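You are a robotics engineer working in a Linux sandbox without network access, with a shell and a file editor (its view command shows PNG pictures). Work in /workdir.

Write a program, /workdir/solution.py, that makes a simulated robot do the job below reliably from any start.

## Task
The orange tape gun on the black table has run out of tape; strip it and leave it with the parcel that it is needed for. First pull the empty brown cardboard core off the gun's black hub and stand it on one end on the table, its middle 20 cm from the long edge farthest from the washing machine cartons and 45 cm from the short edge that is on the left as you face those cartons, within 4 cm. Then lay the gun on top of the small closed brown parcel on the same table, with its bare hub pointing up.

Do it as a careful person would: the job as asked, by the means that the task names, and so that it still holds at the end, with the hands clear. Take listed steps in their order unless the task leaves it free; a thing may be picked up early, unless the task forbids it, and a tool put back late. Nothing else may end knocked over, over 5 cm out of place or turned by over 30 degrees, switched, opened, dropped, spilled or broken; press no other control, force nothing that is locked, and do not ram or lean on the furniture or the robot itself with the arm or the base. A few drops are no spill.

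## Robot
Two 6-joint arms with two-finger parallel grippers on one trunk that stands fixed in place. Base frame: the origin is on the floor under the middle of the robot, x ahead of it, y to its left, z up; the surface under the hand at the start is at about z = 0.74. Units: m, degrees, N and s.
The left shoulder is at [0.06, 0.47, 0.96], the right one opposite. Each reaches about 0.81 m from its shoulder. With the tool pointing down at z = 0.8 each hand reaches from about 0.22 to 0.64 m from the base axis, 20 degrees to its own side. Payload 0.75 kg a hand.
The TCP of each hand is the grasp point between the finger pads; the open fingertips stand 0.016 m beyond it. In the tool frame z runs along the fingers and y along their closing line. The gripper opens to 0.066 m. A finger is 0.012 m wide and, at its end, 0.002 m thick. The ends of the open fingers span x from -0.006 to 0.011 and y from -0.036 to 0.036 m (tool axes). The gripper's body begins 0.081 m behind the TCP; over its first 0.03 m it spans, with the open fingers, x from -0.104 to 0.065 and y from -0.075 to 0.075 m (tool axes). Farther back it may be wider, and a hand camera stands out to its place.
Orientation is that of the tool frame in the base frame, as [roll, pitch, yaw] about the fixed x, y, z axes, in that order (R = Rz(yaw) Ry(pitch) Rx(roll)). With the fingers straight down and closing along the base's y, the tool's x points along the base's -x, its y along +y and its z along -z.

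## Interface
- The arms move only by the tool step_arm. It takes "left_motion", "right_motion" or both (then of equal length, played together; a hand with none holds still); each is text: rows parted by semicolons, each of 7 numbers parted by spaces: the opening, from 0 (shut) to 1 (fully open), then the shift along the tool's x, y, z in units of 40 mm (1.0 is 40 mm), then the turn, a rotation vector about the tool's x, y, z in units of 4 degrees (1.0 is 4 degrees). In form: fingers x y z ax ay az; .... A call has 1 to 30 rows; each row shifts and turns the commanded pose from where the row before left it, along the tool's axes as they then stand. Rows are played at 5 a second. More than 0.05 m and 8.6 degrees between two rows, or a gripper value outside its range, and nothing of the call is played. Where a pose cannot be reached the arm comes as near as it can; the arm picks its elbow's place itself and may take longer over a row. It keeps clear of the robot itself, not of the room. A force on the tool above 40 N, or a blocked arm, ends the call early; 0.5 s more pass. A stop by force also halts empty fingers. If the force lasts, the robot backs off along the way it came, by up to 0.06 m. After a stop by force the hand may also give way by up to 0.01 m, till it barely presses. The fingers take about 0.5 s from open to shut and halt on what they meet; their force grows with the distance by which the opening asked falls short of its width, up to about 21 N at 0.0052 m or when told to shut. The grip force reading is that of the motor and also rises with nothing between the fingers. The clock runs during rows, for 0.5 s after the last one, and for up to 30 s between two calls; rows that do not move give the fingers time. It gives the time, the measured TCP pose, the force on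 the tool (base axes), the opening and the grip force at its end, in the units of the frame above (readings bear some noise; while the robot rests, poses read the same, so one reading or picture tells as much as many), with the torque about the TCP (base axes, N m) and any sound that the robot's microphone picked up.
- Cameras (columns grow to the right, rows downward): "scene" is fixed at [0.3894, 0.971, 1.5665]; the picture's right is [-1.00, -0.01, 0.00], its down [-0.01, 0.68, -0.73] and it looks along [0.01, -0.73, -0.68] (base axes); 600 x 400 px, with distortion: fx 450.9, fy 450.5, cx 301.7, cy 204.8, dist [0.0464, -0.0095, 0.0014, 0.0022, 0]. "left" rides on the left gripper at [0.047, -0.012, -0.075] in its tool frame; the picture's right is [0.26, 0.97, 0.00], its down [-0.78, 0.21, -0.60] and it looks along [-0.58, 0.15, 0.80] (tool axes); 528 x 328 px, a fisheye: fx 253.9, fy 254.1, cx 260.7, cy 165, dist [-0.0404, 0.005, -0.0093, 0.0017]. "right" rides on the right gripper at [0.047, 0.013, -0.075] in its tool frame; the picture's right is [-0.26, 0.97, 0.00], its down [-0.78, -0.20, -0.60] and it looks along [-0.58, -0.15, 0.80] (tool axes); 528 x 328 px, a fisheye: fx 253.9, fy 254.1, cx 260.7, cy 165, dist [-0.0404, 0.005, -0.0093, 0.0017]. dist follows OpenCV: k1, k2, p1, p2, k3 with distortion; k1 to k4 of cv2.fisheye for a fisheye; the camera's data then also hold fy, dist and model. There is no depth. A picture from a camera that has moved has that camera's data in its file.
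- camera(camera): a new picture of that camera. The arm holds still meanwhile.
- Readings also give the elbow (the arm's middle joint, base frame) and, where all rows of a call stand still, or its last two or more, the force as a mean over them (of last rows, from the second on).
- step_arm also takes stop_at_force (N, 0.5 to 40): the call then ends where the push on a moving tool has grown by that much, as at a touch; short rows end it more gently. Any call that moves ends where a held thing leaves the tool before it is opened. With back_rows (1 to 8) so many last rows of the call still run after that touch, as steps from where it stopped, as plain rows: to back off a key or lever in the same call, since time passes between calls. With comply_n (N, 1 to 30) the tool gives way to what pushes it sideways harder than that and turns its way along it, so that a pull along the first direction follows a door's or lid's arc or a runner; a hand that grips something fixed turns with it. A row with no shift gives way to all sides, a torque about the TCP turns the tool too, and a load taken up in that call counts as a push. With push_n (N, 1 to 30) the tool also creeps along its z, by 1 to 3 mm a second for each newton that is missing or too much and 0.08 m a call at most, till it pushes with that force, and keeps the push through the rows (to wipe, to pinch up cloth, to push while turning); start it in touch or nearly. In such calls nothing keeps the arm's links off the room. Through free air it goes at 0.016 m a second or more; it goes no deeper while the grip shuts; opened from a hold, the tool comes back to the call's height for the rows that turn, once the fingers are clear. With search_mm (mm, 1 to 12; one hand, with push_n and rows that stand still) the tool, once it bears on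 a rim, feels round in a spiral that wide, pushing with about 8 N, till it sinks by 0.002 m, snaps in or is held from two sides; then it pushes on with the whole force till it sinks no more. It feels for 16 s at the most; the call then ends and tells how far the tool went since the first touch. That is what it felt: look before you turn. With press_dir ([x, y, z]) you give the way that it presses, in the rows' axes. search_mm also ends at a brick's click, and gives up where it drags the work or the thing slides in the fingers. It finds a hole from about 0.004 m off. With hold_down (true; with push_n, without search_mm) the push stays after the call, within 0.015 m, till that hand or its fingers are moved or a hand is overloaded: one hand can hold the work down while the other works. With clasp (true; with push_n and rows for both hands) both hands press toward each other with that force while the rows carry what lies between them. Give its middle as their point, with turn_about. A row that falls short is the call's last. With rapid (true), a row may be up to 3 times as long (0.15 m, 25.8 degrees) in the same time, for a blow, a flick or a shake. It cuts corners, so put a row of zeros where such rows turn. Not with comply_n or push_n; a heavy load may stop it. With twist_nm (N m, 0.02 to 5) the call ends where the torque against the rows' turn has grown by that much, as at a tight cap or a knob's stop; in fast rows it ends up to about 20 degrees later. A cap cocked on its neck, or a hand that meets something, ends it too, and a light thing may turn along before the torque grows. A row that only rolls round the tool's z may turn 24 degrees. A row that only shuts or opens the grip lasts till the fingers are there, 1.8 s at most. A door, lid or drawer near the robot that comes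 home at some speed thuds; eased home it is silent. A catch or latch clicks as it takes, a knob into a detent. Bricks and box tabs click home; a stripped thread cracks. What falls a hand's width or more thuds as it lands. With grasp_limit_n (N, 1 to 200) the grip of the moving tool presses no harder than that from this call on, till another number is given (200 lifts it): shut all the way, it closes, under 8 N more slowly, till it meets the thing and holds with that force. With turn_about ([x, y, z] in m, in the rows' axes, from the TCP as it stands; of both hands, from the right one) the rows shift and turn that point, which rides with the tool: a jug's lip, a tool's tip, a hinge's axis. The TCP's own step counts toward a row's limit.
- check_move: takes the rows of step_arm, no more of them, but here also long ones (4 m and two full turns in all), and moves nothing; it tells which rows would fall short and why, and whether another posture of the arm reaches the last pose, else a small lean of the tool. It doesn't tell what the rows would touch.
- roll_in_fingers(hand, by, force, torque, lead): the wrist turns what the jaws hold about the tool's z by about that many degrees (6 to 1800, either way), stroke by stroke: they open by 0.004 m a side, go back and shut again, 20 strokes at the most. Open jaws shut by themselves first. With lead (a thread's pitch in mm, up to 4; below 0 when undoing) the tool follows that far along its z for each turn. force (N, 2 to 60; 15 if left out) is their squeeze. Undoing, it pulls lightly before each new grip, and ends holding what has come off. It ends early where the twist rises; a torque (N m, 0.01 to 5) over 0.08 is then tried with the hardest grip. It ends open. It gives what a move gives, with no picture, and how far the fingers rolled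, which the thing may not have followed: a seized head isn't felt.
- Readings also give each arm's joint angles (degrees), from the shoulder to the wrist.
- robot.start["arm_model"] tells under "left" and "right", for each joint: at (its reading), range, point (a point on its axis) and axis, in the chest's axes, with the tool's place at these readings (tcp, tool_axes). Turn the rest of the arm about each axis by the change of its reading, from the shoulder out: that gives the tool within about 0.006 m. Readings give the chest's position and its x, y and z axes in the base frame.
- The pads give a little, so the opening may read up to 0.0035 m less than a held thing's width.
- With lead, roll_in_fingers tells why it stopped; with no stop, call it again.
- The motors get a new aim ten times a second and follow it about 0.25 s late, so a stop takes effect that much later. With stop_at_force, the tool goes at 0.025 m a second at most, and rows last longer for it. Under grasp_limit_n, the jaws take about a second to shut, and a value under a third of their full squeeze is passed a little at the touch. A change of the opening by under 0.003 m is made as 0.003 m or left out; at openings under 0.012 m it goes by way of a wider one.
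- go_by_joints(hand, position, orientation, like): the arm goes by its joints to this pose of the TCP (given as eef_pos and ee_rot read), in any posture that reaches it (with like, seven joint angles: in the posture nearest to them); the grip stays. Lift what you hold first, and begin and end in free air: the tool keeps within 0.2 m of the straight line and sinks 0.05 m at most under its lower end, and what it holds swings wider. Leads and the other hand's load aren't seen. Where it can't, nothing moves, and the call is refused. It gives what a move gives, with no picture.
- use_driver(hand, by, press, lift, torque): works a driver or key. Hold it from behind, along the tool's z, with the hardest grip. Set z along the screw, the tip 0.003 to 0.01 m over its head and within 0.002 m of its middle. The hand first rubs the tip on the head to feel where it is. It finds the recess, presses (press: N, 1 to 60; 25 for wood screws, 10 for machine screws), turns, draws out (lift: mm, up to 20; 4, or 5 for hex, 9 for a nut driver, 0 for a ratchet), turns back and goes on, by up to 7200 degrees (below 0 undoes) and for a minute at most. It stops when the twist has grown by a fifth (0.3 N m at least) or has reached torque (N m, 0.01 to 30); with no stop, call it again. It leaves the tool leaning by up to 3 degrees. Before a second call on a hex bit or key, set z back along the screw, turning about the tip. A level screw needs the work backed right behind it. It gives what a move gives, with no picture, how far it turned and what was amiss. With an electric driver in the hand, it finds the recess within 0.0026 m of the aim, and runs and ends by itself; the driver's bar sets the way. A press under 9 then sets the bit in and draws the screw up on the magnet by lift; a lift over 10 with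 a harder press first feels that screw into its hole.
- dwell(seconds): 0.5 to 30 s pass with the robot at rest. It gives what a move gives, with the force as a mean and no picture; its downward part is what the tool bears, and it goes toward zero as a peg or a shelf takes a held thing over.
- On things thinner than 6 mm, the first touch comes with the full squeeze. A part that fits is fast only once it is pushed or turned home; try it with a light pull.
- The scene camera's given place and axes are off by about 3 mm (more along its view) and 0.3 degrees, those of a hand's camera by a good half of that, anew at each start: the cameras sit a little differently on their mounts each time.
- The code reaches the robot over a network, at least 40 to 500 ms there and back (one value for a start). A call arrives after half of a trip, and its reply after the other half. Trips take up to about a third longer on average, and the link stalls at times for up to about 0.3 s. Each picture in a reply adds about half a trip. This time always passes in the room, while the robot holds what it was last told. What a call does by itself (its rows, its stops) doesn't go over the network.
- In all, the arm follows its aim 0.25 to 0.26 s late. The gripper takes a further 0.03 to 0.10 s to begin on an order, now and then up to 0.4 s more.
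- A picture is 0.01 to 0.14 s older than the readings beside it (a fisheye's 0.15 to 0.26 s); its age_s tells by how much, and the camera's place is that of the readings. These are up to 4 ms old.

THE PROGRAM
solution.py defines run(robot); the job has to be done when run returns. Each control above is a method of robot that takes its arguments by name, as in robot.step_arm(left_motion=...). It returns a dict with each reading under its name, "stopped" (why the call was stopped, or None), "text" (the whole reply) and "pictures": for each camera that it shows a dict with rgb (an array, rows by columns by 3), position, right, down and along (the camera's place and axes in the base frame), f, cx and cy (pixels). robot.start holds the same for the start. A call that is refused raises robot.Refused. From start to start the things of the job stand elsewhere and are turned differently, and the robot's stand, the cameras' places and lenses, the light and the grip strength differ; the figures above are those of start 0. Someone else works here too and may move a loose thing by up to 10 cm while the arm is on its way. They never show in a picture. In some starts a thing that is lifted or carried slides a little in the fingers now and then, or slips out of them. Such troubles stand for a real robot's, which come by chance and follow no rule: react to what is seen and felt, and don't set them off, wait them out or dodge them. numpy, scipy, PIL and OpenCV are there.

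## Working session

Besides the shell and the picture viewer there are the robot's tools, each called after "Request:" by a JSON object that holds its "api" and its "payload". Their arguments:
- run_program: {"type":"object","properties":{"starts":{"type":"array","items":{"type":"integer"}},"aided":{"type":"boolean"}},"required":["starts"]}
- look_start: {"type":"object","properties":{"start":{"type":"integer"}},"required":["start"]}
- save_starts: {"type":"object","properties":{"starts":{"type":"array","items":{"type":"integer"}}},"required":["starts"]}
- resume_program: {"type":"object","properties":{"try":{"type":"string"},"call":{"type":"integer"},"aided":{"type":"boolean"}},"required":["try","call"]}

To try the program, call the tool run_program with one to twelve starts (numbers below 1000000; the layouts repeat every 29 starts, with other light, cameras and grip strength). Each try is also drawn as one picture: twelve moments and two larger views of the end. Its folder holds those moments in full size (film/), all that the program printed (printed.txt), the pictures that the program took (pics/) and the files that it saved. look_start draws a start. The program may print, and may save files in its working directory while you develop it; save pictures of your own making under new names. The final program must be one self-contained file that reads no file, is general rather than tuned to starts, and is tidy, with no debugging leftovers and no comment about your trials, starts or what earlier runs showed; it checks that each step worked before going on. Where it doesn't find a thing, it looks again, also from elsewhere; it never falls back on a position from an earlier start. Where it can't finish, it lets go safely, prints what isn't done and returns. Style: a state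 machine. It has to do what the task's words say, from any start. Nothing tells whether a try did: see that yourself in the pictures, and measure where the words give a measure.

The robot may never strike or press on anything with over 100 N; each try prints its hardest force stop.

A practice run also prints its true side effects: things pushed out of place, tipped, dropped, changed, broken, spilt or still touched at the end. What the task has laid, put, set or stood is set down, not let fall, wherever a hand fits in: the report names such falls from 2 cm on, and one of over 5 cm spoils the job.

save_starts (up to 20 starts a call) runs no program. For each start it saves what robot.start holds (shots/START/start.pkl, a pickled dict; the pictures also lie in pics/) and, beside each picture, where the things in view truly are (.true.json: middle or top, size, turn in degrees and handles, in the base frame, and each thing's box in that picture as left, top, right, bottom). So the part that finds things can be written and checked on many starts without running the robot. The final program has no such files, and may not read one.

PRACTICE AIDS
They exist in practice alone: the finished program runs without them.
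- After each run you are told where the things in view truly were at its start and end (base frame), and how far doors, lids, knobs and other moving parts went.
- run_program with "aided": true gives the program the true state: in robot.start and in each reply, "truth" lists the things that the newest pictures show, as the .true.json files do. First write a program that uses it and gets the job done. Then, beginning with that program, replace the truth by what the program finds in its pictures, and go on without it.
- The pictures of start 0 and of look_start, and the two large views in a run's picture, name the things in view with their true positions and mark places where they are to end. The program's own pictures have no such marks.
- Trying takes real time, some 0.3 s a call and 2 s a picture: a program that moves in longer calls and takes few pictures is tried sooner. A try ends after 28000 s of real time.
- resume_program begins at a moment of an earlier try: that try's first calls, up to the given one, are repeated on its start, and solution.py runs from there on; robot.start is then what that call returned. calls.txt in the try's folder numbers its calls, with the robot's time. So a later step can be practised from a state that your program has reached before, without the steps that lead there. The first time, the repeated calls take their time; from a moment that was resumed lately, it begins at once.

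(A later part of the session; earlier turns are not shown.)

View /workdir/dev/z.png

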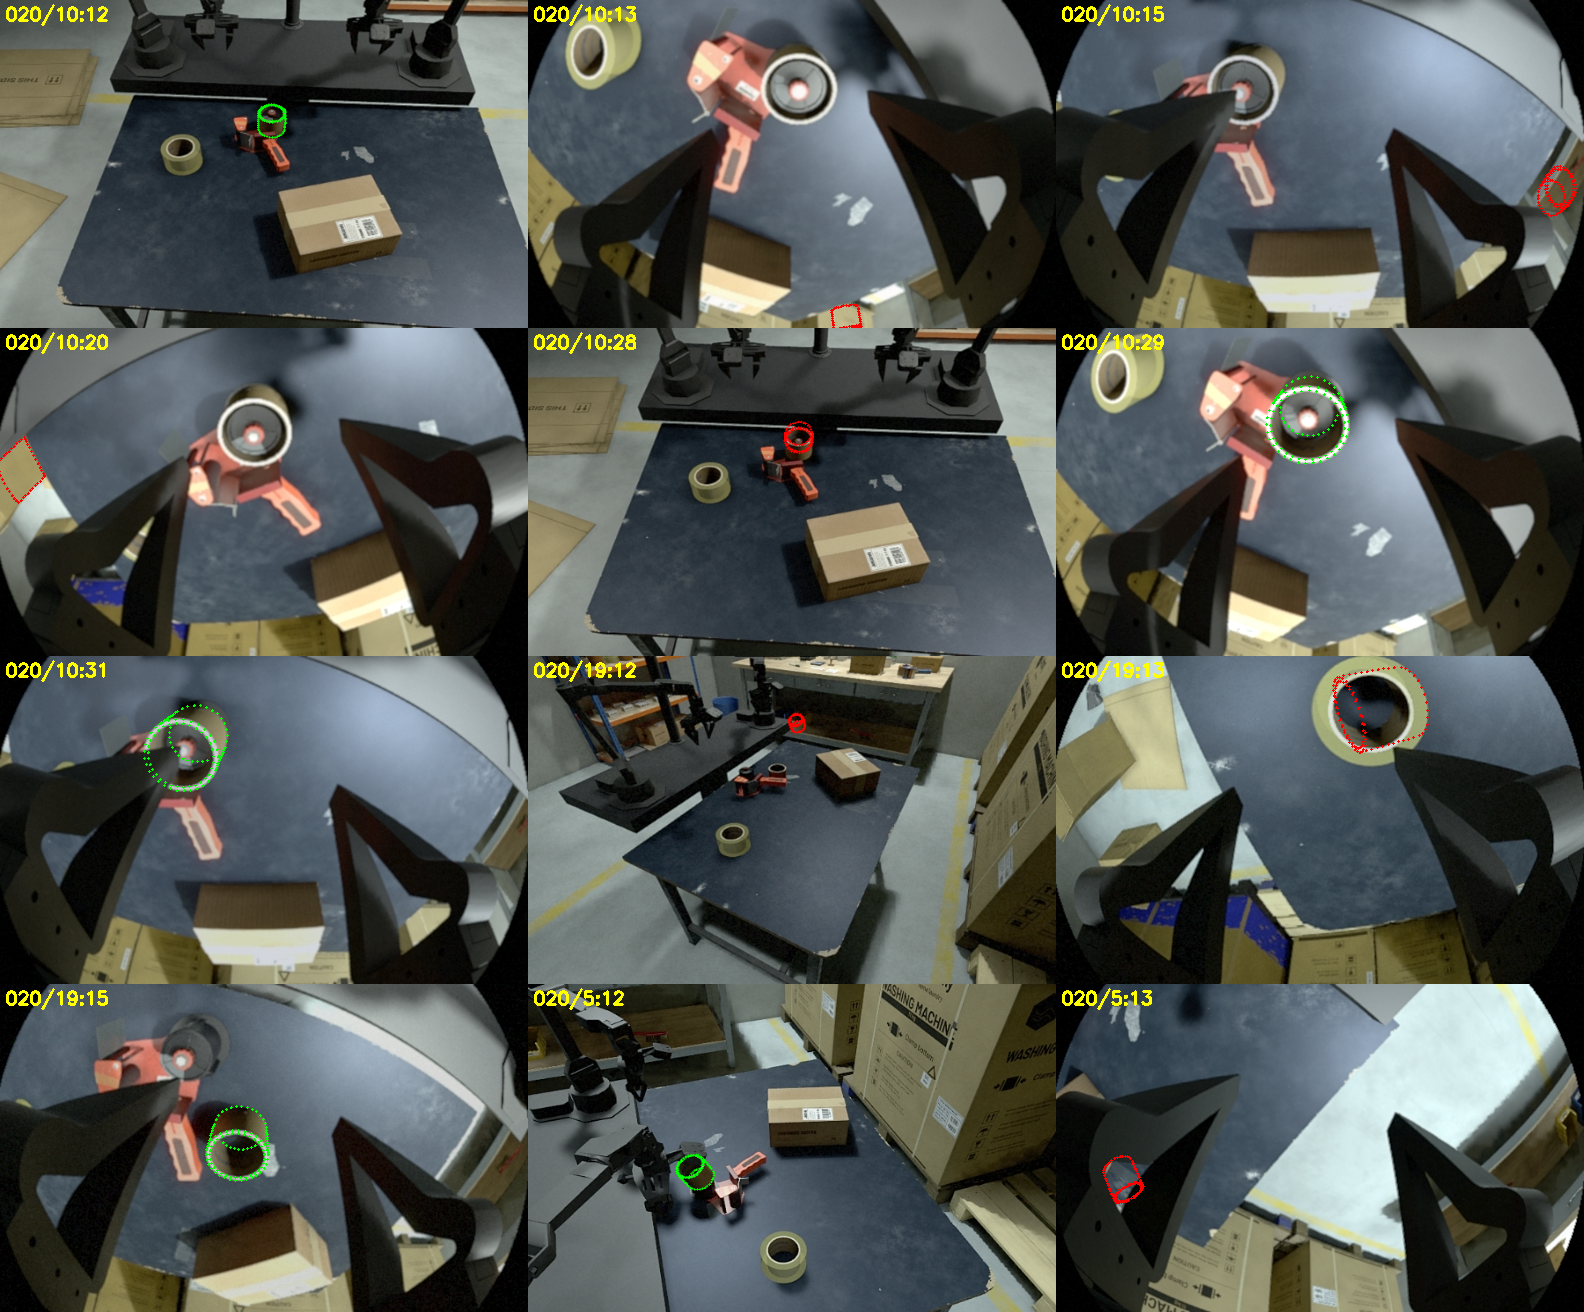

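```bash
cd /workdir; ls; wc -l src/*; cat src/a_head.py src/b_shapes.py
```

```text
dev
pics
runs
shots
solution.py
src
start0
  116 src/a_head.py
  202 src/b_shapes.py
  266 src/c_vision.py
  226 src/d_arm.py
  262 src/e_plan.py
  560 src/f_job.py
 1632 total
"""Strip the empty core off a tape gun, stand it on the table and lay the gun on the parcel.

Lengths are in metres and angles in degrees; the drawings of the things are in millimetres.
"""
import contextlib
import itertools
import math
from collections import namedtuple

import cv2
import numpy as np
from scipy.spatial.transform import Rotation

MM = 0.001
UP = np.array([0.0, 0.0, 1.0])
TABLE_Z = 0.74
TABLE_SIZE = (0.81, 1.20)
PARCEL_SIZE = (0.26, 0.20, 0.12)
CORE_INSIDE, CORE_RADIUS, CORE_OUTSIDE = 0.0377, 0.040, 0.0423
CORE_HEIGHT, CORE_SEAT = 0.072, 0.007
GOAL_FROM_NEAR_EDGE, GOAL_FROM_LEFT_EDGE = 0.20, 0.45


# ---------------------------------------------------------------- geometry

def turn(vector):
    """The rotation matrix of a rotation vector."""
    return Rotation.from_rotvec(vector, degrees=True).as_matrix()


def turn_vector(matrix):
    return Rotation.from_matrix(matrix).as_rotvec(degrees=True)


def unit(vector):
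    return vector / np.linalg.norm(vector, axis=-1, keepdims=True)


def angle_of(y, x):
    return math.degrees(math.atan2(y, x))


def least_turn(start, end):
    """The least turn that takes one direction into another."""
    axis = np.cross(start, end)
    sine = np.linalg.norm(axis)
    return turn(axis / (sine + 1e-12) * angle_of(sine, start @ end))


def ramp(value, low, high):
    return np.clip((value - low) / (high - low), 0, 1)


class Pose:
    """A position p with axes R (as columns)."""

    def __init__(self, p, R=None):
        self.p = np.array(p, float)
        self.R = np.eye(3) if R is None else np.array(R, float)

    @staticmethod
    def level(x, y, z, yaw=0.0):
        return Pose([x, y, z], turn([0, 0, yaw]))

    def __mul__(self, other):
        return Pose(self.apply(other.p), self.R @ other.R)

    def apply(self, points):
        return np.asarray(points) @ self.R.T + self.p

    def carry(self, balls):
        """Applies the pose to rows that begin with a point."""
        balls = np.array(balls, float)
        balls[:, :3] = self.apply(balls[:, :3])
        return balls

    def inverse(self):
        return Pose(-self.p @ self.R, self.R.T)

    def shifted(self, shift):
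        return Pose(self.p + shift, self.R)

    def raised(self, height):
        return self.shifted(UP * height)

    def backed(self, length):
        """Moved back along its own z axis."""
        return self.shifted(-length * self.R[:, 2])

    def turned(self, matrix, about):
        return Pose(about + matrix @ (self.p - about), matrix @ self.R)

    def toward(self, other, share):
        whole_turn = turn_vector(other.R @ self.R.T)
        return Pose(self.p + share * (other.p - self.p), turn(share * whole_turn) @ self.R)

    def distance(self, other):
        return np.linalg.norm(other.p - self.p)

    def angle(self, other):
        return np.linalg.norm(turn_vector(other.R @ self.R.T))

    @property
    def yaw(self):
        return np.degrees(np.arctan2(self.R[1, 0] - self.R[0, 1], self.R[0, 0] + self.R[1, 1]))

    @property
    def tilt(self):
        return np.degrees(np.arccos(np.clip(self.R[2, 2], -1, 1)))

    @property
    def righting(self):
        """The least turn that sets the z axis upright."""
        return least_turn(self.R[:, 2], UP)


# ---------------------------------------------------------------- what the things look like

POINT, NORMAL, TANGENT, FACING, EITHER, WIDTH = slice(0, 3), slice(3, 6), slice(6, 9), 9, 10, 11


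def circle(radius, count=32):
    angle = np.arange(count) * 2 * np.pi / count
    return radius * np.c_[np.cos(angle), np.sin(angle)]


def rectangle(length, width):
    return np.array([[-1, -1], [1, -1], [1, 1], [-1, 1]]) * [length / 2, width / 2]


def outline(corners, z, step=4, bright_inside=True, closed=True, facing=0, either=False, width=100):
    """Edge samples of a level, anticlockwise polygon: point, normal to the bright side, tangent and flags.

    With facing 1 (or -1) a sample counts only if the camera is on its bright (or dark) side.
    With either, the light decides which side is the bright one. width is that of the bright side.
    """
    corners = np.array(corners, float)
    ends = np.roll(corners, -1, axis=0)
    rows = []
    for a, b in list(zip(corners, ends))[:None if closed else -1]:
        count = max(1, round(np.linalg.norm(b - a) / step))
        tx, ty = unit(b - a) * (1 if bright_inside else -1)
        for share in (np.arange(count) + 0.5) / count:
            rows.append([*(a + share * (b - a)) * MM, z * MM, -ty, tx, 0, tx, ty, 0, facing, either, width * MM])
    return np.array(rows)


def beside(corners, z, offset, step):
    """Points that run along a polygon, offset to its inside."""
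    samples = outline(corners, z, step)
    return samples[:, POINT] + samples[:, NORMAL] * offset * MM


class Shape(namedtuple("Shape", "name edges probes posts middle grid yaws least_match rest",
                       defaults=[Pose([0, 0, 0])])):
    """A thing that rests in a known way.

    edges: samples for the exact fit. probes: (colour cue, points, weight) for the rough search.
    posts: upright cylinders (x, y, radius, top) that fill the thing. yaws: its distinct turns.
    least_match: what a true sighting reaches. rest: its pose in a level frame on what bears it.
    """

    least_seen, most_tilt = 0.15, 10

    def resting(self, rest):
        """The same thing in another pose of rest."""
        probes = []
        for cue, points, weight in self.probes:
            points = rest.apply(points)
            levels = np.round(points[:, 2], 2)
            probes += [(cue, points[levels == z], weight * np.mean(levels == z)) for z in np.unique(levels)]
        return self._replace(probes=probes, rest=rest)

    def edges_from(self, eye):
        """The edge samples that the thing itself does not hide from a point."""
        points = self.edges[:, POINT]
        rays = eye - points
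        shown = (self.edges[:, FACING] * np.sum(rays * self.edges[:, NORMAL], axis=1) >= 0) & (rays[:, 2] > 0.005)
        for x, y, radius, top in self.posts:
            run = rays[:, :2] * ((top - points[:, 2]) / np.maximum(rays[:, 2], 0.005))[:, None]
            to_post = [x, y] - points[:, :2]
            share = np.clip(np.sum(run * to_post, axis=1) / (np.sum(run * run, axis=1) + 1e-12), 0, 1)
            gap = np.linalg.norm(to_post - share[:, None] * run, axis=1)
            shown &= (top < points[:, 2] + 0.003) | (gap > radius)
        return self.edges[shown]


class Tube(Shape):
    """The core in any pose. Its edges are the outer and the inner circle of each end."""

    least_seen, most_tilt = 0.24, 180

    def edges_from(self, eye):
        points = self.edges[:, POINT]
        rays = eye - points
        outer = np.hypot(*points[:, :2].T) > CORE_RADIUS
        end_in_view = unit(rays)[:, 2] * np.sign(points[:, 2] - CORE_HEIGHT / 2) > 0.12
        wall_in_view = np.sum(rays[:, :2] * points[:, :2], axis=1) > 0
        at_other_end = points + rays * (CORE_HEIGHT / np.maximum(np.abs(rays[:, 2:]), 1e-3))
        seen_through = np.hypot(*at_other_end[:, :2].T) < CORE_INSIDE - 0.003
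        rows = [self.edges[end_in_view | np.where(outer, wall_in_view, seen_through)]]
        aside = math.hypot(*eye[:2])
        for side in (1, -1) * (aside > 1.2 * CORE_OUTSIDE):
            outward = turn(UP * (angle_of(eye[1], eye[0]) + side * math.degrees(math.acos(CORE_OUTSIDE / aside))))[:, 0]
            rows += [[*(CORE_OUTSIDE * outward + z * UP), *-outward, *UP, 0, 0, 0.1]
                     for z in np.linspace(0.006, CORE_HEIGHT - 0.006, 10)]
        return np.vstack(rows)


# The gun lies on its base plate; its origin is under the hub, and the handle runs toward x.
TOP_PLATE = [(19.7, -114.6), (22.7, -117.9), (36.2, -117.4), (70.3, -107.9), (75.2, -103.6),
             (76.7, -95.7), (74.4, -87.5), (68.6, -83.4), (34.0, -77.3), (19.3, -77.9),
             (16.2, -80.3)]
HANDLE = [(96.5, -30.0), (108.1, -27.0), (118.0, -16.4), (131.8, -15.2), (141.6, -8.4),
          (153.8, -7.3), (163.6, -0.8), (176.5, 1.0), (188.0, 7.3), (206.5, 8.8), (210.1, 15.0),
          (199.9, 43.5), (191.9, 45.6), (176.0, 36.4), (135.2, 23.8), (105.6, 7.6), (93.2, 4.3)]
INLAY = [(126.2, 8.6), (128.2, -6.1), (195.0, 16.9), (189.2, 33.1)]
WALL = [(82.9, -57.2), (95.4, -56.0), (88.9, 8.0), (77.4, 6.4)]
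LABEL = [(60.9, -53.1), (77.8, -51.4), (74.8, -17.0), (58.1, -18.5)]
WALL_TOP, KNOB_TOP = 0.0734, 0.093

GUN_EDGES = np.vstack([
    outline(TOP_PLATE, 84), outline(HANDLE, 56, closed=False), outline(WALL, 73.4, either=True),
    outline(INLAY, 56.3, bright_inside=False), outline(LABEL, 3),
    outline([(88, 12.3), (45, 13.3)], 3, closed=False),
    outline([(0, -45), (14.4, -105)], 3, closed=False)])
GUN_PROBES = [
    ("orange", beside(TOP_PLATE, 84, 6, 15), 0.3), ("orange", beside(HANDLE, 56, 3, 15), 0.4),
    ("orange", beside(WALL, 73, 5, 30), 0.15), ("orange", np.array([[0, 0, 0.088]]), 0.05),
    ("orange", beside(HANDLE[3:14], 45, -22, 25), -0.3),
    ("orange", np.c_[circle(0.028, 10), np.full(10, 0.07)], -0.15),
    ("red", np.array([[30, -55, 3], [50, -45, 3], [60, 0, 3], [50, -70, 3]]) * MM, 0.1)]
GUN_POSTS = np.array(
    [(0, 0, 13, 93), (64, -97, 14, 84), (35, -98, 21, 84), (97, -65, 4, 78), (89, -82, 6, 78),
     (112, -71, 6, 55), (0, -118, 14, 78)]
    + [(83.5 + 0.1 * s, 2 - s, 6, 73) for s in range(0, 56, 9)]
    + [(105 + 18 * s, -10 + 7.4 * s, 16, 56) for s in range(6)]) * MM


def rim_edges(z):
    return np.vstack([outline(circle(radius / MM), z, 10, radius > CORE_RADIUS, width=4.6)
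                      for radius in (CORE_OUTSIDE, CORE_INSIDE)])


def rim_probes(z, weight):
    def ring(radius):
        return np.c_[circle(radius, 20), np.full(20, z)] * MM
    return [("ridge", ring(40), weight), ("ridge", ring(29), -0.5 * weight)]


def end_up(core, up=UP):
    """The core's pose with that end as its top which points up."""
    return core if core.R[:, 2] @ up >= 0 else core * OTHER_END


def gun_shape(seat):
    """The gun with its core at this height on the hub, or bare if that is None."""
    if seat is None:
        edges, probes, hub = outline(circle(12, 12), 88.5, 10), [], [0, 0, 0.036, 0.070]
    else:
        top = seat + CORE_HEIGHT
        edges, probes, hub = rim_edges(top / MM), rim_probes(top / MM, 0.3), [0, 0, 0.043, top]
        edges[:, :2] += [0.0005, 0.001]
    return Shape("gun", np.vstack([GUN_EDGES, edges]), GUN_PROBES + probes, np.vstack([GUN_POSTS, hub]),
                 GUN_MIDDLE, 0.004, ALL_ROUND, 0.55)


ALL_ROUND = np.arange(0, 360, 5.0)
GUN_MIDDLE = np.array([0.085, -0.035, 0.0])
# The gun nearly balances on the edge under its wall, and also rests tipped onto its handle.
WALL_NORMAL = unit(np.array([1.0, 0.1, 0.0]))
TIPPED = Pose([0, 0, 0]).turned(turn(np.cross(UP, WALL_NORMAL) * 17), [0.095, -0.037, 0])
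BARE_GUN, LOADED_GUN = gun_shape(None), gun_shape(CORE_SEAT)
CORE = Shape("core", rim_edges(72),
             rim_probes(72, 1.0) + [("slate", np.c_[circle(0.02, 6), np.full(6, 0.005)], -0.5)],
             np.array([[0, 0, 0.043, 0.072]]), np.zeros(3), 0.002, [0.0], 0.7)
TUBE = Tube(*CORE._replace(edges=np.vstack([rim_edges(0), rim_edges(72)]), grid=0.005, least_match=0.65))
CORE_MIDDLE = UP * CORE_HEIGHT / 2
OTHER_END = Pose(2 * CORE_MIDDLE, turn([0, 180, 0]))
# Where a fallen core's middle may be, on the table or near a point, and the ways that its axis may point.
FALL_SPOTS = np.array(list(itertools.product(range(-380, 250, 10), range(-500, 560, 10), (42, 80, 110)))) * MM
NEARBY_SPOTS = np.array(list(itertools.product(range(-120, 121, 10), range(-120, 121, 10), (-20, 10)))) * MM
TUBE_AXES = [turn(UP * yaw) @ turn([0, tilt, 0]) for tilt, span, step in ((0, 1, 1), (30, 360, 60), (60, 360, 36), (90, 180, 30))
             for yaw in range(0, span, step)]
ROLL = Shape("roll", np.vstack([outline(circle(37.7), 72, 10, False), outline(circle(58), 72, 10)]),
             rim_probes(72, 0.5) + [("olive", np.c_[circle(0.051, 20), np.full(20, 0.072)], 0.7)],
             np.array([[0, 0, 0.060, 0.072]]), np.zeros(3), 0.003, [0.0], 0.7)

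LID = rectangle(*np.array(PARCEL_SIZE[:2]) / MM)
PARCEL_CORNERS = np.array([[x, y, z] for z in (0, 120) for x, y in LID]) * MM
PARCEL = Shape("parcel",
               np.vstack([outline(LID, 120, 10), outline(LID, 0, 25, facing=-1),
                          outline([(-120, -24), (120, -24)], 120, 15, closed=False),
                          outline([(120, 24), (-120, 24)], 120, 15, closed=False)]),
               [("tan", beside(LID, 120, 12, 35), 0.6), ("tan", beside(LID, 120, 60, 60), 0.4),
                ("tan", beside(LID, 120, -14, 35), -0.6), ("warm", beside(LID, 0, 12, 60), 0.3),
                ("warm", beside(LID, 0, -16, 60), -0.3)],
               np.zeros((0, 4)), np.zeros(3), 0.007, np.arange(0, 180, 5.0), 0.5)

# The table's edge next to the robot is left out: the robot's stand often hides it.
BOARD = rectangle(*np.array(TABLE_SIZE) / MM)
BOARD_EDGE = outline(BOARD, 0, 35, closed=False)
TABLE = Shape("table",
              np.vstack([outline(BOARD, 0, 20, False, closed=False, facing=-1, either=True),
                         outline(BOARD, -18, 20, False, closed=False, facing=1, either=True)]),
              [("slate", BOARD_EDGE[:, POINT] + 0.012 * BOARD_EDGE[:, NORMAL], 2.0),
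               ("slate", BOARD_EDGE[:, POINT] - 0.012 * BOARD_EDGE[:, NORMAL], -2.0),
               ("slate", beside(BOARD, 0, 80, 120), 0.5)],
              np.zeros((0, 4)), np.zeros(3), 0.006, np.arange(-30, 30.5, 1.0), 0.35)

# The hull of a finger in the tool's axes, with y counted outward from its pad.
FINGER = np.array([[11, 0, 17], [-3, 0, 17], [11, 3, 17], [17, 38, -26], [-10, 38, -26],
                   [17, 45, -60], [16, 0, -60], [-15, 0, -60]]) * MM
# The outline of a fingertip as the hand's camera sees it, and where it may truly be instead.
FINGER_OUTLINE = np.array([[10, 18.5, -4], [8.8, 0.1, 16], [-1.2, 0, 16], [-4.5, 0, 0]]) * MM
MOUNT_ERRORS = np.array(list(itertools.product(range(-6, 7), range(-6, 7), range(-9, 10)))) * 0.75 * MM
```

```bash
cd /workdir; cat src/c_vision.py
```

```text
# ---------------------------------------------------------------- finding things in pictures

BLUR = 1.3  # in pixels: the edges of a thin line show at least this far from its middle
SHAKES = np.vstack([[0, 0, 0], np.c_[circle(0.009, 6), np.zeros(6)], np.outer([-0.008, 0.008], UP)])


class Sighting(namedtuple("Sighting", "shape pose match seen colour", defaults=[0.0])):
    """A thing's pose in a picture, and how well it fits.

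    match is the share of its edges in view that lie on edges of the picture, seen that of all;
    colour is its score in the rough search.
    """

    @property
    def merit(self):
        return self.match + self.seen + self.colour

    @property
    def level(self):
        """The frame that is level where the thing rests as its shape does."""
        return self.pose * self.shape.rest.inverse()

    @property
    def righted(self):
        """The pose with its tilt taken out, about the middle of the edges that gave it."""
        return self.pose.turned(self.level.righting, self.pose.apply(self.shape.edges[:, POINT].mean(axis=0)))

    @property
    def good(self):
        shape = self.shape
        return self.match > shape.least_match and self.seen > shape.least_seen and self.level.tilt <= shape.most_tilt


def best_of(sightings):
    return max(sightings, key=lambda sighting: (sighting.good, sighting.merit))


class Picture:
    """A camera picture with its geometry and its colour cues."""

    def __init__(self, data):
        self.data = data
        axes = np.column_stack([data["right"], data["down"], data["along"]])
        self.camera = Pose(data["position"], Rotation.from_matrix(axes).as_matrix())
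        self.fisheye = data.get("model") == "fisheye"
        rgb = np.asarray(data["rgb"], np.float32)
        self.light = cv2.GaussianBlur(np.sqrt(rgb @ np.float32([0.7, 0.3, 0]) / 255), (0, 0), 0.7)
        self.tint = cv2.GaussianBlur(np.sqrt(rgb / 255) @ np.float32([1, 0, -1]), (0, 0), 0.9)
        self.usable = np.zeros(self.light.shape, np.float32)
        self.usable[3:-3, 3:-3] = 1
        red, green, blue = np.moveaxis(cv2.GaussianBlur(rgb, (0, 0), 0.7) + 8, 2, 0)
        redness, yellowness = np.log(red / green), np.log(green / blue)
        warm = ramp(redness + yellowness, 0.05, 0.2)
        reddish = ramp(redness - 0.6 * yellowness, 0.04, 0.16)
        width = 15 if self.fisheye else 5
        ridge = cv2.morphologyEx(self.light, cv2.MORPH_TOPHAT, np.ones((width, width), np.uint8))
        self.cues = {
            "warm": warm,
            "red": reddish,
            "card": warm * (1 - reddish),
            "orange": reddish * ramp(red, 60, 120),
            "tan": np.maximum(warm, 0.5) * (1 - reddish) * ramp(red, 60, 110),
            "olive": warm * ramp(redness, 0.12, 0.04) * ramp(green, 40, 70),
            "ridge": ramp(ridge, 0.02, 0.14) * (1 - reddish),
            "slate": ramp(-yellowness, -0.05, 0.22)}

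    def project(self, points):
        x, y, z = np.moveaxis((points - self.camera.p) @ self.camera.R, -1, 0)
        k = self.data["dist"]
        if self.fisheye:
            r = np.hypot(x, y) + 1e-12
            theta = np.minimum(np.arctan2(r, z), 1.5)
            t = theta ** 2
            scale = theta * (1 + t * (k[0] + t * (k[1] + t * (k[2] + t * k[3])))) / r
            u, v = x * scale, y * scale
        else:
            a, b = (np.clip(c / np.maximum(z, 1e-3), -1.3, 1.3) for c in (x, y))
            t = a * a + b * b
            scale = 1 + t * (k[0] + t * (k[1] + t * k[4]))
            u = a * scale + 2 * k[2] * a * b + k[3] * (t + 2 * a * a)
            v = b * scale + 2 * k[3] * a * b + k[2] * (t + 2 * b * b)
        return np.stack([self.data["f"] * u + self.data["cx"],
                         self.data["fy"] * v + self.data["cy"]], axis=-1)

    @staticmethod
    def sample(image, pixels):
        grid = np.atleast_2d(pixels[..., 0]), np.atleast_2d(pixels[..., 1])
        values = cv2.remap(image, *(g.astype(np.float32) for g in grid), cv2.INTER_LINEAR,
                           borderMode=cv2.BORDER_REPLICATE)
        return values.reshape(pixels.shape[:-1])

    def mask_fingers(self, tool, opening):
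        """Marks as unusable what the camera's own fingers and its lens rim cover."""
        shares = np.linspace(0, 1, 12)[:, None]
        mask = np.zeros(self.usable.shape, np.uint8)
        for side in (1, -1):
            hull = tool.apply((FINGER + [0, opening / 2, 0]) * [1, side, 1])
            for a, b in itertools.combinations(hull, 2):
                line = self.project(a + shares * (b - a)).astype(np.int32)
                cv2.polylines(mask, [line], False, 1, 3)
        contours, _ = cv2.findContours(mask, cv2.RETR_EXTERNAL, cv2.CHAIN_APPROX_NONE)
        cv2.drawContours(mask, contours, -1, 1, -1)
        rows, columns = np.indices(mask.shape)
        mask[np.hypot(columns - self.data["cx"], rows - self.data["cy"]) > self.data["f"]] = 1
        self.usable[mask > 0] = 0

    def finger_contrast(self, tool, opening):
        """For each of MOUNT_ERRORS, how well the fingertips' outline then fits the picture."""
        shares = np.linspace(0.1, 0.9, 8)[:, None]
        contrast = 0
        for side in (1, -1):
            corners = tool.apply((FINGER_OUTLINE + [0, opening / 2, 0]) * [1, side, 1])
            for a, b in zip(corners, corners[1:]):
                along = unit(self.project(b) - self.project(a))
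                outward = 1.2 * side * np.array([-along[1], along[0]])
                pixels = self.project(a + shares * (b - a) + (MOUNT_ERRORS @ tool.R.T)[:, None])
                step = self.sample(self.light, pixels + outward) - self.sample(self.light, pixels - outward)
                contrast += np.tanh(step / 0.12).mean(axis=1) / 6
        return contrast

    def mask_balls(self, balls):
        """Marks as unusable what the given balls (x, y, z, radius) cover."""
        for ball in balls:
            middle = self.project(ball[:3])
            radius = np.linalg.norm(self.project(ball[:3] + self.camera.R[:, 0] * ball[3]) - middle)
            cv2.circle(self.usable, tuple(int(c) for c in middle), int(radius), 0, -1)

    def mask_thing(self, shape, pose):
        """Marks as unusable what the posts of a thing cover."""
        self.mask_balls(pose.carry([(x, y, z, radius) for x, y, radius, top in shape.posts
                                    for z in np.linspace(radius, top, 5)]))

    def mask_hull(self, corners):
        """Marks as unusable what a body with the given corners covers."""
        points = np.vstack([np.linspace(a, b, 8) for a, b in itertools.combinations(corners, 2)])
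        cv2.fillConvexPoly(self.usable, cv2.convexHull(self.project(points).astype(np.int32)), 0)

    def search(self, shape, near, reach, yaws, keep):
        """The best level poses of a shape by colour, with its middle within reach of near."""
        step = shape.grid
        probes = [(cue, points - shape.middle, weight) for cue, points, weight in shape.probes]
        pad = int(max(np.hypot(*points[:, :2].T).max() for _, points, _ in probes) / step) + 2
        nx, ny = (np.broadcast_to(reach, 2) / step).astype(int)
        xs, ys = (near[i] + step * np.arange(-n - pad, n + pad + 1) for i, n in enumerate((nx, ny)))
        maps = []
        for cue, points, weight in probes:
            plane = np.stack(np.meshgrid(xs, ys, [near[2] + points[0, 2]], indexing="ij"), -1)
            image = self.cues[cue] if shape is TABLE else self.cues[cue] * self.usable
            values = self.sample(np.float32(image), self.project(plane[:, :, 0]))
            maps.append(cv2.GaussianBlur(values, (0, 0), 0.7) * np.float32(weight / len(points)))
        scores = np.zeros((len(yaws), 2 * nx + 1, 2 * ny + 1), np.float32)
        for score, yaw in zip(scores, yaws):
            spin = turn([0, 0, yaw])[:2, :2]
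            for values, (_, points, _) in zip(maps, probes):
                for i, j in np.rint(points[:, :2] @ spin.T / step).astype(int) + pad:
                    score += values[i:i + 2 * nx + 1, j:j + 2 * ny + 1]
        found = []
        for _ in range(keep):
            k, i, j = np.unravel_index(scores.argmax(), scores.shape)
            middle = Pose.level(xs[i + pad], ys[j + pad], near[2], yaws[k])
            found.append((middle * Pose(-shape.middle) * shape.rest, scores[k, i, j]))
            scores[max(k - 1, 0):k + 2, max(i - 2, 0):i + 3, max(j - 2, 0):j + 3] = -9
        return found

    def tan_spots(self, middles, keep):
        """Of the given points, those around which the picture looks most like a ball of card."""
        rays = unit(middles - self.camera.p)
        across = unit(np.cross(rays, self.camera.R[:, 1]))
        planes = np.stack([across, np.cross(rays, across)], axis=1)
        inner, outer = (self.sample(np.float32(self.cues["card"] * self.usable),
                                    self.project(middles[:, None] + circle(radius, 16) @ planes)).mean(axis=1)
                        for radius in (0.034, 0.064))
        scores, spots = inner - outer, []
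        for _ in range(keep):
            best = scores.argmax()
            spots.append((middles[best], scores[best]))
            scores[np.linalg.norm(middles - middles[best], axis=1) < 0.025] = -1
        return spots

    def find_edges(self, points, normals, tangents, reach, either_way):
        """For each sample: the picture's normal, the offset along it to an edge, and a weight."""
        pixels = self.project(points)
        along = unit(self.project(points + 1e-4 * tangents) - pixels + 1e-12)
        across = np.c_[-along[:, 1], along[:, 0]]
        across *= np.sign(np.sum((self.project(points + 1e-4 * normals) - pixels) * across, 1))[:, None]
        offsets = np.arange(-np.ceil(reach) - 1, np.ceil(reach) + 1.1, 0.5)
        lines = pixels[:, None] + offsets[:, None] * across[:, None]
        profiles = (sum(self.sample(image, lines + k * along[:, None]) for k in (-1, 0, 1)) / 3
                    for image in (self.light, self.tint))
        slope, tint_slope = (profile[:, 2:] - profile[:, :-2] for profile in profiles)
        slope = np.where(either_way[:, None], np.abs(slope), np.maximum(slope, tint_slope))
        before, peak, after, offsets = slope[:, :-2], slope[:, 1:-1], slope[:, 2:], offsets[2:-2]
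        merit = np.minimum(peak, 0.08) * np.exp(-(offsets / reach) ** 2)
        merit *= (peak >= before) & (peak >= after) & (self.sample(self.usable, lines[:, 2:-2]) > 0.9)
        best = np.arange(len(points)), merit.argmax(axis=1)
        bend = np.minimum(before[best] - 2 * peak[best] + after[best], -1e-6)
        offset = offsets[best[1]] + np.clip(0.25 * (before[best] - after[best]) / bend, -0.25, 0.25)
        return across, offset, ramp(peak[best], 0.01, 0.04) * (merit[best] > 0)

    def fit(self, shape, pose, reach, height_error, tilt_error):
        """Moves a pose till the shape's edges, sought within reach, lie on those of the picture."""
        first = pose
        pivot = shape.middle + UP * shape.edges[:, 2].mean()
        prior = 1 / np.array([0.03, 0.03, height_error, *np.radians([tilt_error, tilt_error, 20])]) ** 2
        widest = reach * self.data["f"] / np.linalg.norm(pose.apply(pivot) - self.camera.p)
        for pixels in np.geomspace(max(widest, 2.0), 1.5, 9):
            edges = shape.edges_from(pose.inverse().apply(self.camera.p))
            if len(edges):
                edges = edges[self.sample(self.usable, self.project(pose.apply(edges[:, POINT]))) > 0.99]
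            if len(edges) < 12:
                return Sighting(shape, pose, 0.0, 0.0)
            points = pose.apply(edges[:, POINT])
            normals, tangents = edges[:, NORMAL] @ pose.R.T, edges[:, TANGENT] @ pose.R.T
            across, offset, weight = self.find_edges(points, normals, tangents, pixels, edges[:, EITHER] > 0)
            pull = np.stack([np.sum((self.project(points + 1e-4 * axis) - self.project(points)) * across, 1)
                             for axis in np.eye(3)], axis=1) / 1e-4
            offset += np.maximum(BLUR - np.sum(pull * normals, axis=1) * edges[:, WIDTH] / 2, 0)
            middle = pose.apply(pivot)
            jacobian = np.c_[pull, np.cross(points - middle, pull)]
            so_far = np.r_[middle - first.apply(pivot), np.radians(turn_vector(pose.R @ first.R.T))]
            change = np.zeros(6)
            for _ in range(3):
                trust = 0.25 * weight / (1 + ((offset - jacobian @ change) / (0.35 * pixels)) ** 2)
                normal = jacobian.T @ (jacobian * trust[:, None]) + np.diag(prior)
                change = np.linalg.solve(normal, jacobian.T @ (trust * offset) - prior * so_far)
            pose = pose.turned(turn(np.degrees(change[3:])), middle).shifted(change[:3])
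        hits = np.sum(weight * ramp(np.abs(offset - jacobian @ change), 1.5, 0.7))
        return Sighting(shape, pose, hits / len(edges), hits / len(shape.edges))

    def refine(self, shape, pose, tilt_error=4.0):
        """A rough fit and a fine one; a hand's camera may be off in height and tilt."""
        errors = (0.012, tilt_error) if self.fisheye else (1e-4, 0.01)
        rough = self.fit(shape, pose, max(2 * shape.grid, 0.01 if self.fisheye else 0.008), *errors)
        return self.fit(shape, rough.pose, max(shape.grid, 0.004 * self.fisheye), *errors)

    def track(self, shape, pose, tilt_error):
        """The best sighting of a thing from a pose that is nearly right, and from around it."""
        return best_of(self.refine(shape, pose.shifted(shake), tilt_error) for shake in SHAKES)

    def locate(self, shape, near, reach, yaws=None):
        """The best sighting of a thing that rests at the height of near, within reach of it."""
        candidates = self.search(shape, near, reach, shape.yaws if yaws is None else yaws, keep=6)
        best = best_of(self.refine(shape, pose)._replace(colour=score) for pose, score in candidates)
        if self.fisheye and best.match < 0.8:
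            pose, score = candidates[0]
            best = best_of([best, self.track(shape, pose, 4.0)._replace(colour=score)])
        return best

    def locate_tube(self, middles):
        """The best sighting of the core in any pose, with its middle near one of the given points."""
        rough = [self.fit(TUBE, Pose(middle, axes) * Pose(-CORE_MIDDLE), 0.014, 0.03, 25)._replace(colour=score)
                 for middle, score in self.tan_spots(middles, 2) for axes in TUBE_AXES]
        rough.sort(key=lambda sighting: -sighting.merit)
        return best_of(self.fit(TUBE, sighting.pose, 0.006, 0.03, 25)._replace(colour=sighting.colour)
                       for sighting in rough[:8])

    def relocate(self, shape, pose, reach):
        """The sighting of a thing where it was, unless it fits clearly better within reach of there."""
        same, found = self.refine(shape, pose), self.locate(shape, pose.p, reach)
        return found if found.match > same.match + 0.15 else same

    def grounded(self, sighting, height):
        """The level frame of a sighting, set upright and slid along the view to the given height."""
        level = sighting.level.turned(sighting.level.righting, self.camera.p)
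        ray = level.p - self.camera.p
        return level.shifted(ray * (height - level.p[2]) / ray[2])
```

```bash
cd /workdir; cat src/d_arm.py
```

```text
# ---------------------------------------------------------------- the arms

UPPER_ARM, FOREARM, HAND, ELBOW_BEND = 0.3059, 0.300, 0.1998, 11.31
FULL_OPENING = 0.066
FINGERTIP = np.array([0.0045, 0.0, 0.016])
# The joint angles to keep within. They leave out the stretched elbow and the straight wrist.
JOINT_RANGE = np.array([[-150, -90, 33, -130, 8, -160], [150, 67, 170, 130, 121, 160]])
JOINT_MARGIN = np.array([8, 4, 9, 12, 6, 15])
# A joint comes to rest short of its command by its lag, counted from a sagging middle.
REST_MIDDLE = np.array([0.0, 1.16, 0.42, 0.0, 0.0, 0.0])
LAG = np.array([0.18, 1.06, 0.50, 0.22, 0.27, 0.23])
# Where the left hand looks over the table; at the first of them it is out of the way.
LOOKOUTS = [(0.22, 0.22), (0.24, 0.02), (0.34, 0.10), (0.44, 0.28), (0.30, 0.42)]

# Balls (x, y, z, radius) that fill the hand; for a finger, y counts outward from its pad.
FINGER_BALLS = np.array([(4, 3, 9, 6), (2, 8, -5, 11), (11, 13, -25, 14), (-11, 13, -25, 14),
                         (0, 20, -52, 22)]) * MM
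BODY_BALLS = np.array([(0, -48, -85, 28), (0, 0, -85, 30), (0, 48, -85, 28), (48, 0, -88, 22),
                       (-45, 0, -112, 20), (-80, 0, -108, 30), (0, 0, -130, 35), (0, 0, -165, 35),
                       (0, 0, -200, 38)]) * MM


def hand_balls(tool, opening):
    finger = FINGER_BALLS + [0, opening / 2, 0, 0]
    return tool.carry(np.vstack([finger, finger * [1, -1, 1, 1], BODY_BALLS]))


def fingertips_at(point, down, closing):
    """The tool pose that has the fingertips at point, with the given z and y axes."""
    axes = np.column_stack([np.cross(closing, down), closing, down])
    return Pose(point - axes @ FINGERTIP, axes)


def link_axes(heading, pitch):
    """A turn about z, then one about the turned y."""
    (ch, sh), (cp, sp) = ((math.cos(a), math.sin(a)) for a in map(math.radians, (heading, pitch)))
    return np.array([[ch * cp, -sh, ch * sp], [sh * cp, ch, sh * sp], [-sp, 0, cp]])


def joint_strain(joints):
    """Near 0 for an easy posture, and 1 or more for one that is out of reach."""
    slack = np.minimum(joints - JOINT_RANGE[0], JOINT_RANGE[1] - joints)
    return np.exp(-slack / JOINT_MARGIN).sum()


def binds(joints, step):
    """Whether the friction of shoulder and elbow adds up to nearly the force that stops a move."""
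    return step[1] * step[2] < 0 and joints[2] < (70 if step[2] > 0 else 50)


class Setback(Exception):
    """A step has not gone as planned."""


class Arm:
    """One arm: its kinematics, and moves that make up for the play in its joints."""

    def __init__(self, robot, side, readings):
        self.robot, self.side, self.readings = robot, side, readings
        outward = 1 if side == "left" else -1
        self.shoulder = np.array([0.06, 0.47 * outward, 0.96])
        self.lookouts = [Pose([x, y * outward, 1.02], np.diag([-1, 1, -1])) for x, y in LOOKOUTS]
        self.parked = self.lookouts[0]
        self.lean = np.eye(3)  # turns the tool's axes as read into its axes as seen
        self.heading = np.zeros(6)  # the way that each joint has last moved
        self.opening = FULL_OPENING
        self.mount_votes = -np.sum((MOUNT_ERRORS / 0.025) ** 2, axis=1)
        self.picture(robot.start)

    @property
    def tool(self):
        axes = Rotation.from_euler("xyz", self.readings[self.side + "_ee_rot"], degrees=True)
        return Pose(self.readings[self.side + "_eef_pos"], self.lean @ axes.as_matrix())

    @property
    def width(self):
        return self.readings[self.side + "_width"]

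    def picture(self, reply=None):
        """A picture of the hand's camera, whose place is set right by where it shows the fingers."""
        picture = Picture((reply or self.robot.camera(camera=self.side))["pictures"][self.side])
        tool = self.tool
        picture.camera = picture.camera.turned(self.lean, tool.p)
        if self.width > 0.9 * FULL_OPENING:
            self.mount_votes += picture.finger_contrast(tool, self.width)
        picture.camera = picture.camera.shifted(-tool.R @ MOUNT_ERRORS[self.mount_votes.argmax()])
        picture.mask_fingers(tool, self.width)
        return picture

    def joints(self, tool):
        """The joint angles for a tool pose, with the elbow up and the wrist bent down."""
        axes = self.lean.T @ tool.R
        x, y, z = tool.p - HAND * axes[:, 2] - self.shoulder
        span = math.hypot(x, y, z)
        heading, slope = angle_of(y, x), angle_of(math.hypot(x, y), z)
        upper, lower = (math.degrees(math.acos(min((a * a + span * span - b * b) / (2 * a * span), 1)))
                        for a, b in ((UPPER_ARM, FOREARM), (FOREARM, UPPER_ARM)))
        wrist = link_axes(heading, slope + lower).T @ axes
        return np.array([heading, slope - upper - ELBOW_BEND, upper + lower + ELBOW_BEND,
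                         angle_of(wrist[1, 2], wrist[0, 2]),
                         angle_of(math.hypot(wrist[0, 2], wrist[1, 2]), wrist[2, 2]),
                         angle_of(wrist[2, 1], -wrist[2, 0])])

    def links(self, joints):
        """The elbow, the wrist and the tool's pose at the given joint angles."""
        forearm = link_axes(joints[0], joints[1] + joints[2])
        elbow = self.shoulder + UPPER_ARM * link_axes(joints[0], joints[1] + ELBOW_BEND)[:, 2]
        wrist = elbow + FOREARM * forearm[:, 2]
        axes = forearm @ link_axes(joints[3], joints[4]) @ link_axes(joints[5], 0)
        return elbow, wrist, Pose(wrist + HAND * axes[:, 2], self.lean @ axes)

    def strain(self, tool):
        return joint_strain(self.joints(tool))

    def balls(self, joints=None):
        """Balls that fill the hand and the forearm."""
        elbow, wrist, tool = self.links(self.joints(self.tool) if joints is None else joints)
        forearm = np.c_[np.linspace(elbow, wrist, 6)[:-1], np.full(5, 0.04)]
        return np.vstack([hand_balls(tool, self.width), forearm])

    def play(self, rows, **options):
        for first in range(0, len(rows), 30):
            text = ";".join(" ".join(f"{value:.4f}" for value in [self.opening / FULL_OPENING, *row])
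                            for row in rows[first:first + 30])
            self.readings.update(self.robot.step_arm(**{self.side + "_motion": text}, **options))
            if self.readings["stopped"]:
                self.heading = np.sign(REST_MIDDLE)
                raise Setback(self.readings["stopped"])

    def stairs(self, path):
        """Where shoulder and elbow would bind, has both lift the hand and then both lower it."""
        eased = [self.joints(self.tool)]
        for joints in path:
            if binds(joints, joints - eased[-1]):
                lifted = np.r_[joints[0], np.minimum(eased[-1], joints)[1:3] - 0.15, joints[3:]]
                _, wrist, tool = self.links(joints)
                eased += [self.joints(tool.shifted(self.links(lifted)[1] - wrist))] * 2 + [joints]
            eased.append(joints)
        return eased[1:]

    def follow(self, path):
        """Moves through joint angles, leading each joint by what it lags in its direction."""
        anchor = self.joints(self.tool)
        command = self.links(anchor - REST_MIDDLE + self.heading * LAG)[2]
        rows = []
        for joints in path:
            step = np.where(np.abs(joints - anchor) > 0.08, joints - anchor, 0)
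            anchor = anchor + step
            self.heading = np.where(step, np.sign(step), self.heading)
            if binds(joints, self.heading) and step[1:3].any():
                self.heading[1:3] = np.sign(step[1:3])
            start, end = command, self.links(joints - REST_MIDDLE + self.heading * LAG)[2]
            count = int(max(start.distance(end) / 0.045, start.angle(end) / 8, abs(step[2]) / 2.5)) + 1
            for share in np.arange(1, count + 1) / count:
                target = start.toward(end, share)
                axes = self.lean.T @ command.R
                rows.append(np.r_[(target.p - command.p) @ axes / 0.04,
                                  turn_vector(command.R.T @ target.R) / 4])
                command = target
        self.play(rows)

    def line(self, *targets, pace=0.02):
        """Joint angles that take the tool on straight lines through the targets, pace at a time."""
        path, start = [], self.tool
        for end in targets:
            count = max(2, int(max(start.distance(end) / pace, start.angle(end) / 5)) + 1)
            path += [self.joints(start.toward(end, share)) for share in np.arange(1, count + 1) / count]
            start = end
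        return path

    def arc(self, *targets):
        """Joint angles that take the tool through the targets with all joints turning evenly."""
        path, tool = [], self.tool
        for target in targets:
            start, end = self.joints(tool), self.joints(target)
            count = int(max(tool.distance(target) / 0.03, np.abs(end - start).max() / 7)) + 1
            path += list(np.linspace(start, end, count + 1)[1:])
            tool = target
        return path

    def move(self, *targets, pace=0.02):
        self.follow(self.stairs(self.line(*targets, pace=pace)))

    def settle(self, target, within=0.002):
        """Moves through free air to the target and makes up for what is left."""
        for _ in range(3):
            self.move(target, pace=0.012)
            if self.tool.distance(target) < within:
                return

    def lower(self, target, up=UP):
        """Comes down to the target, or to what is in the way, without pressing hard."""
        self.move(target, pace=0.005)
        for _ in range(3):
            height = (self.tool.p - target.p) @ up
            step = min(height, 0.004)
            if step < 0.001:
                return
            self.move(target.shifted((height - step) * up))
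            if height - (self.tool.p - target.p) @ up < 0.3 * step:
                return

    def sink(self):
        """Goes straight down till something bears what the hand holds."""
        for _ in range(30):
            height = self.tool.p[2]
            self.move(self.tool.raised(-0.008))
            if height - self.tool.p[2] < 0.003:
                return

    def put_down(self, target):
        """Lowers what the hand holds to where it should touch, and on till it does."""
        self.lower(target)
        if self.tool.p[2] < target.p[2] + 0.003:
            self.sink()

    def set_opening(self, opening):
        self.opening = opening
        self.play([np.zeros(6)] * 2)

    def press_down(self, force):
        """Presses straight down, and keeps the push till this hand moves again."""
        down = (-UP @ self.tool.R).tolist()
        self.play([np.zeros(6)] * 15, push_n=force, press_dir=down, hold_down=True)
```

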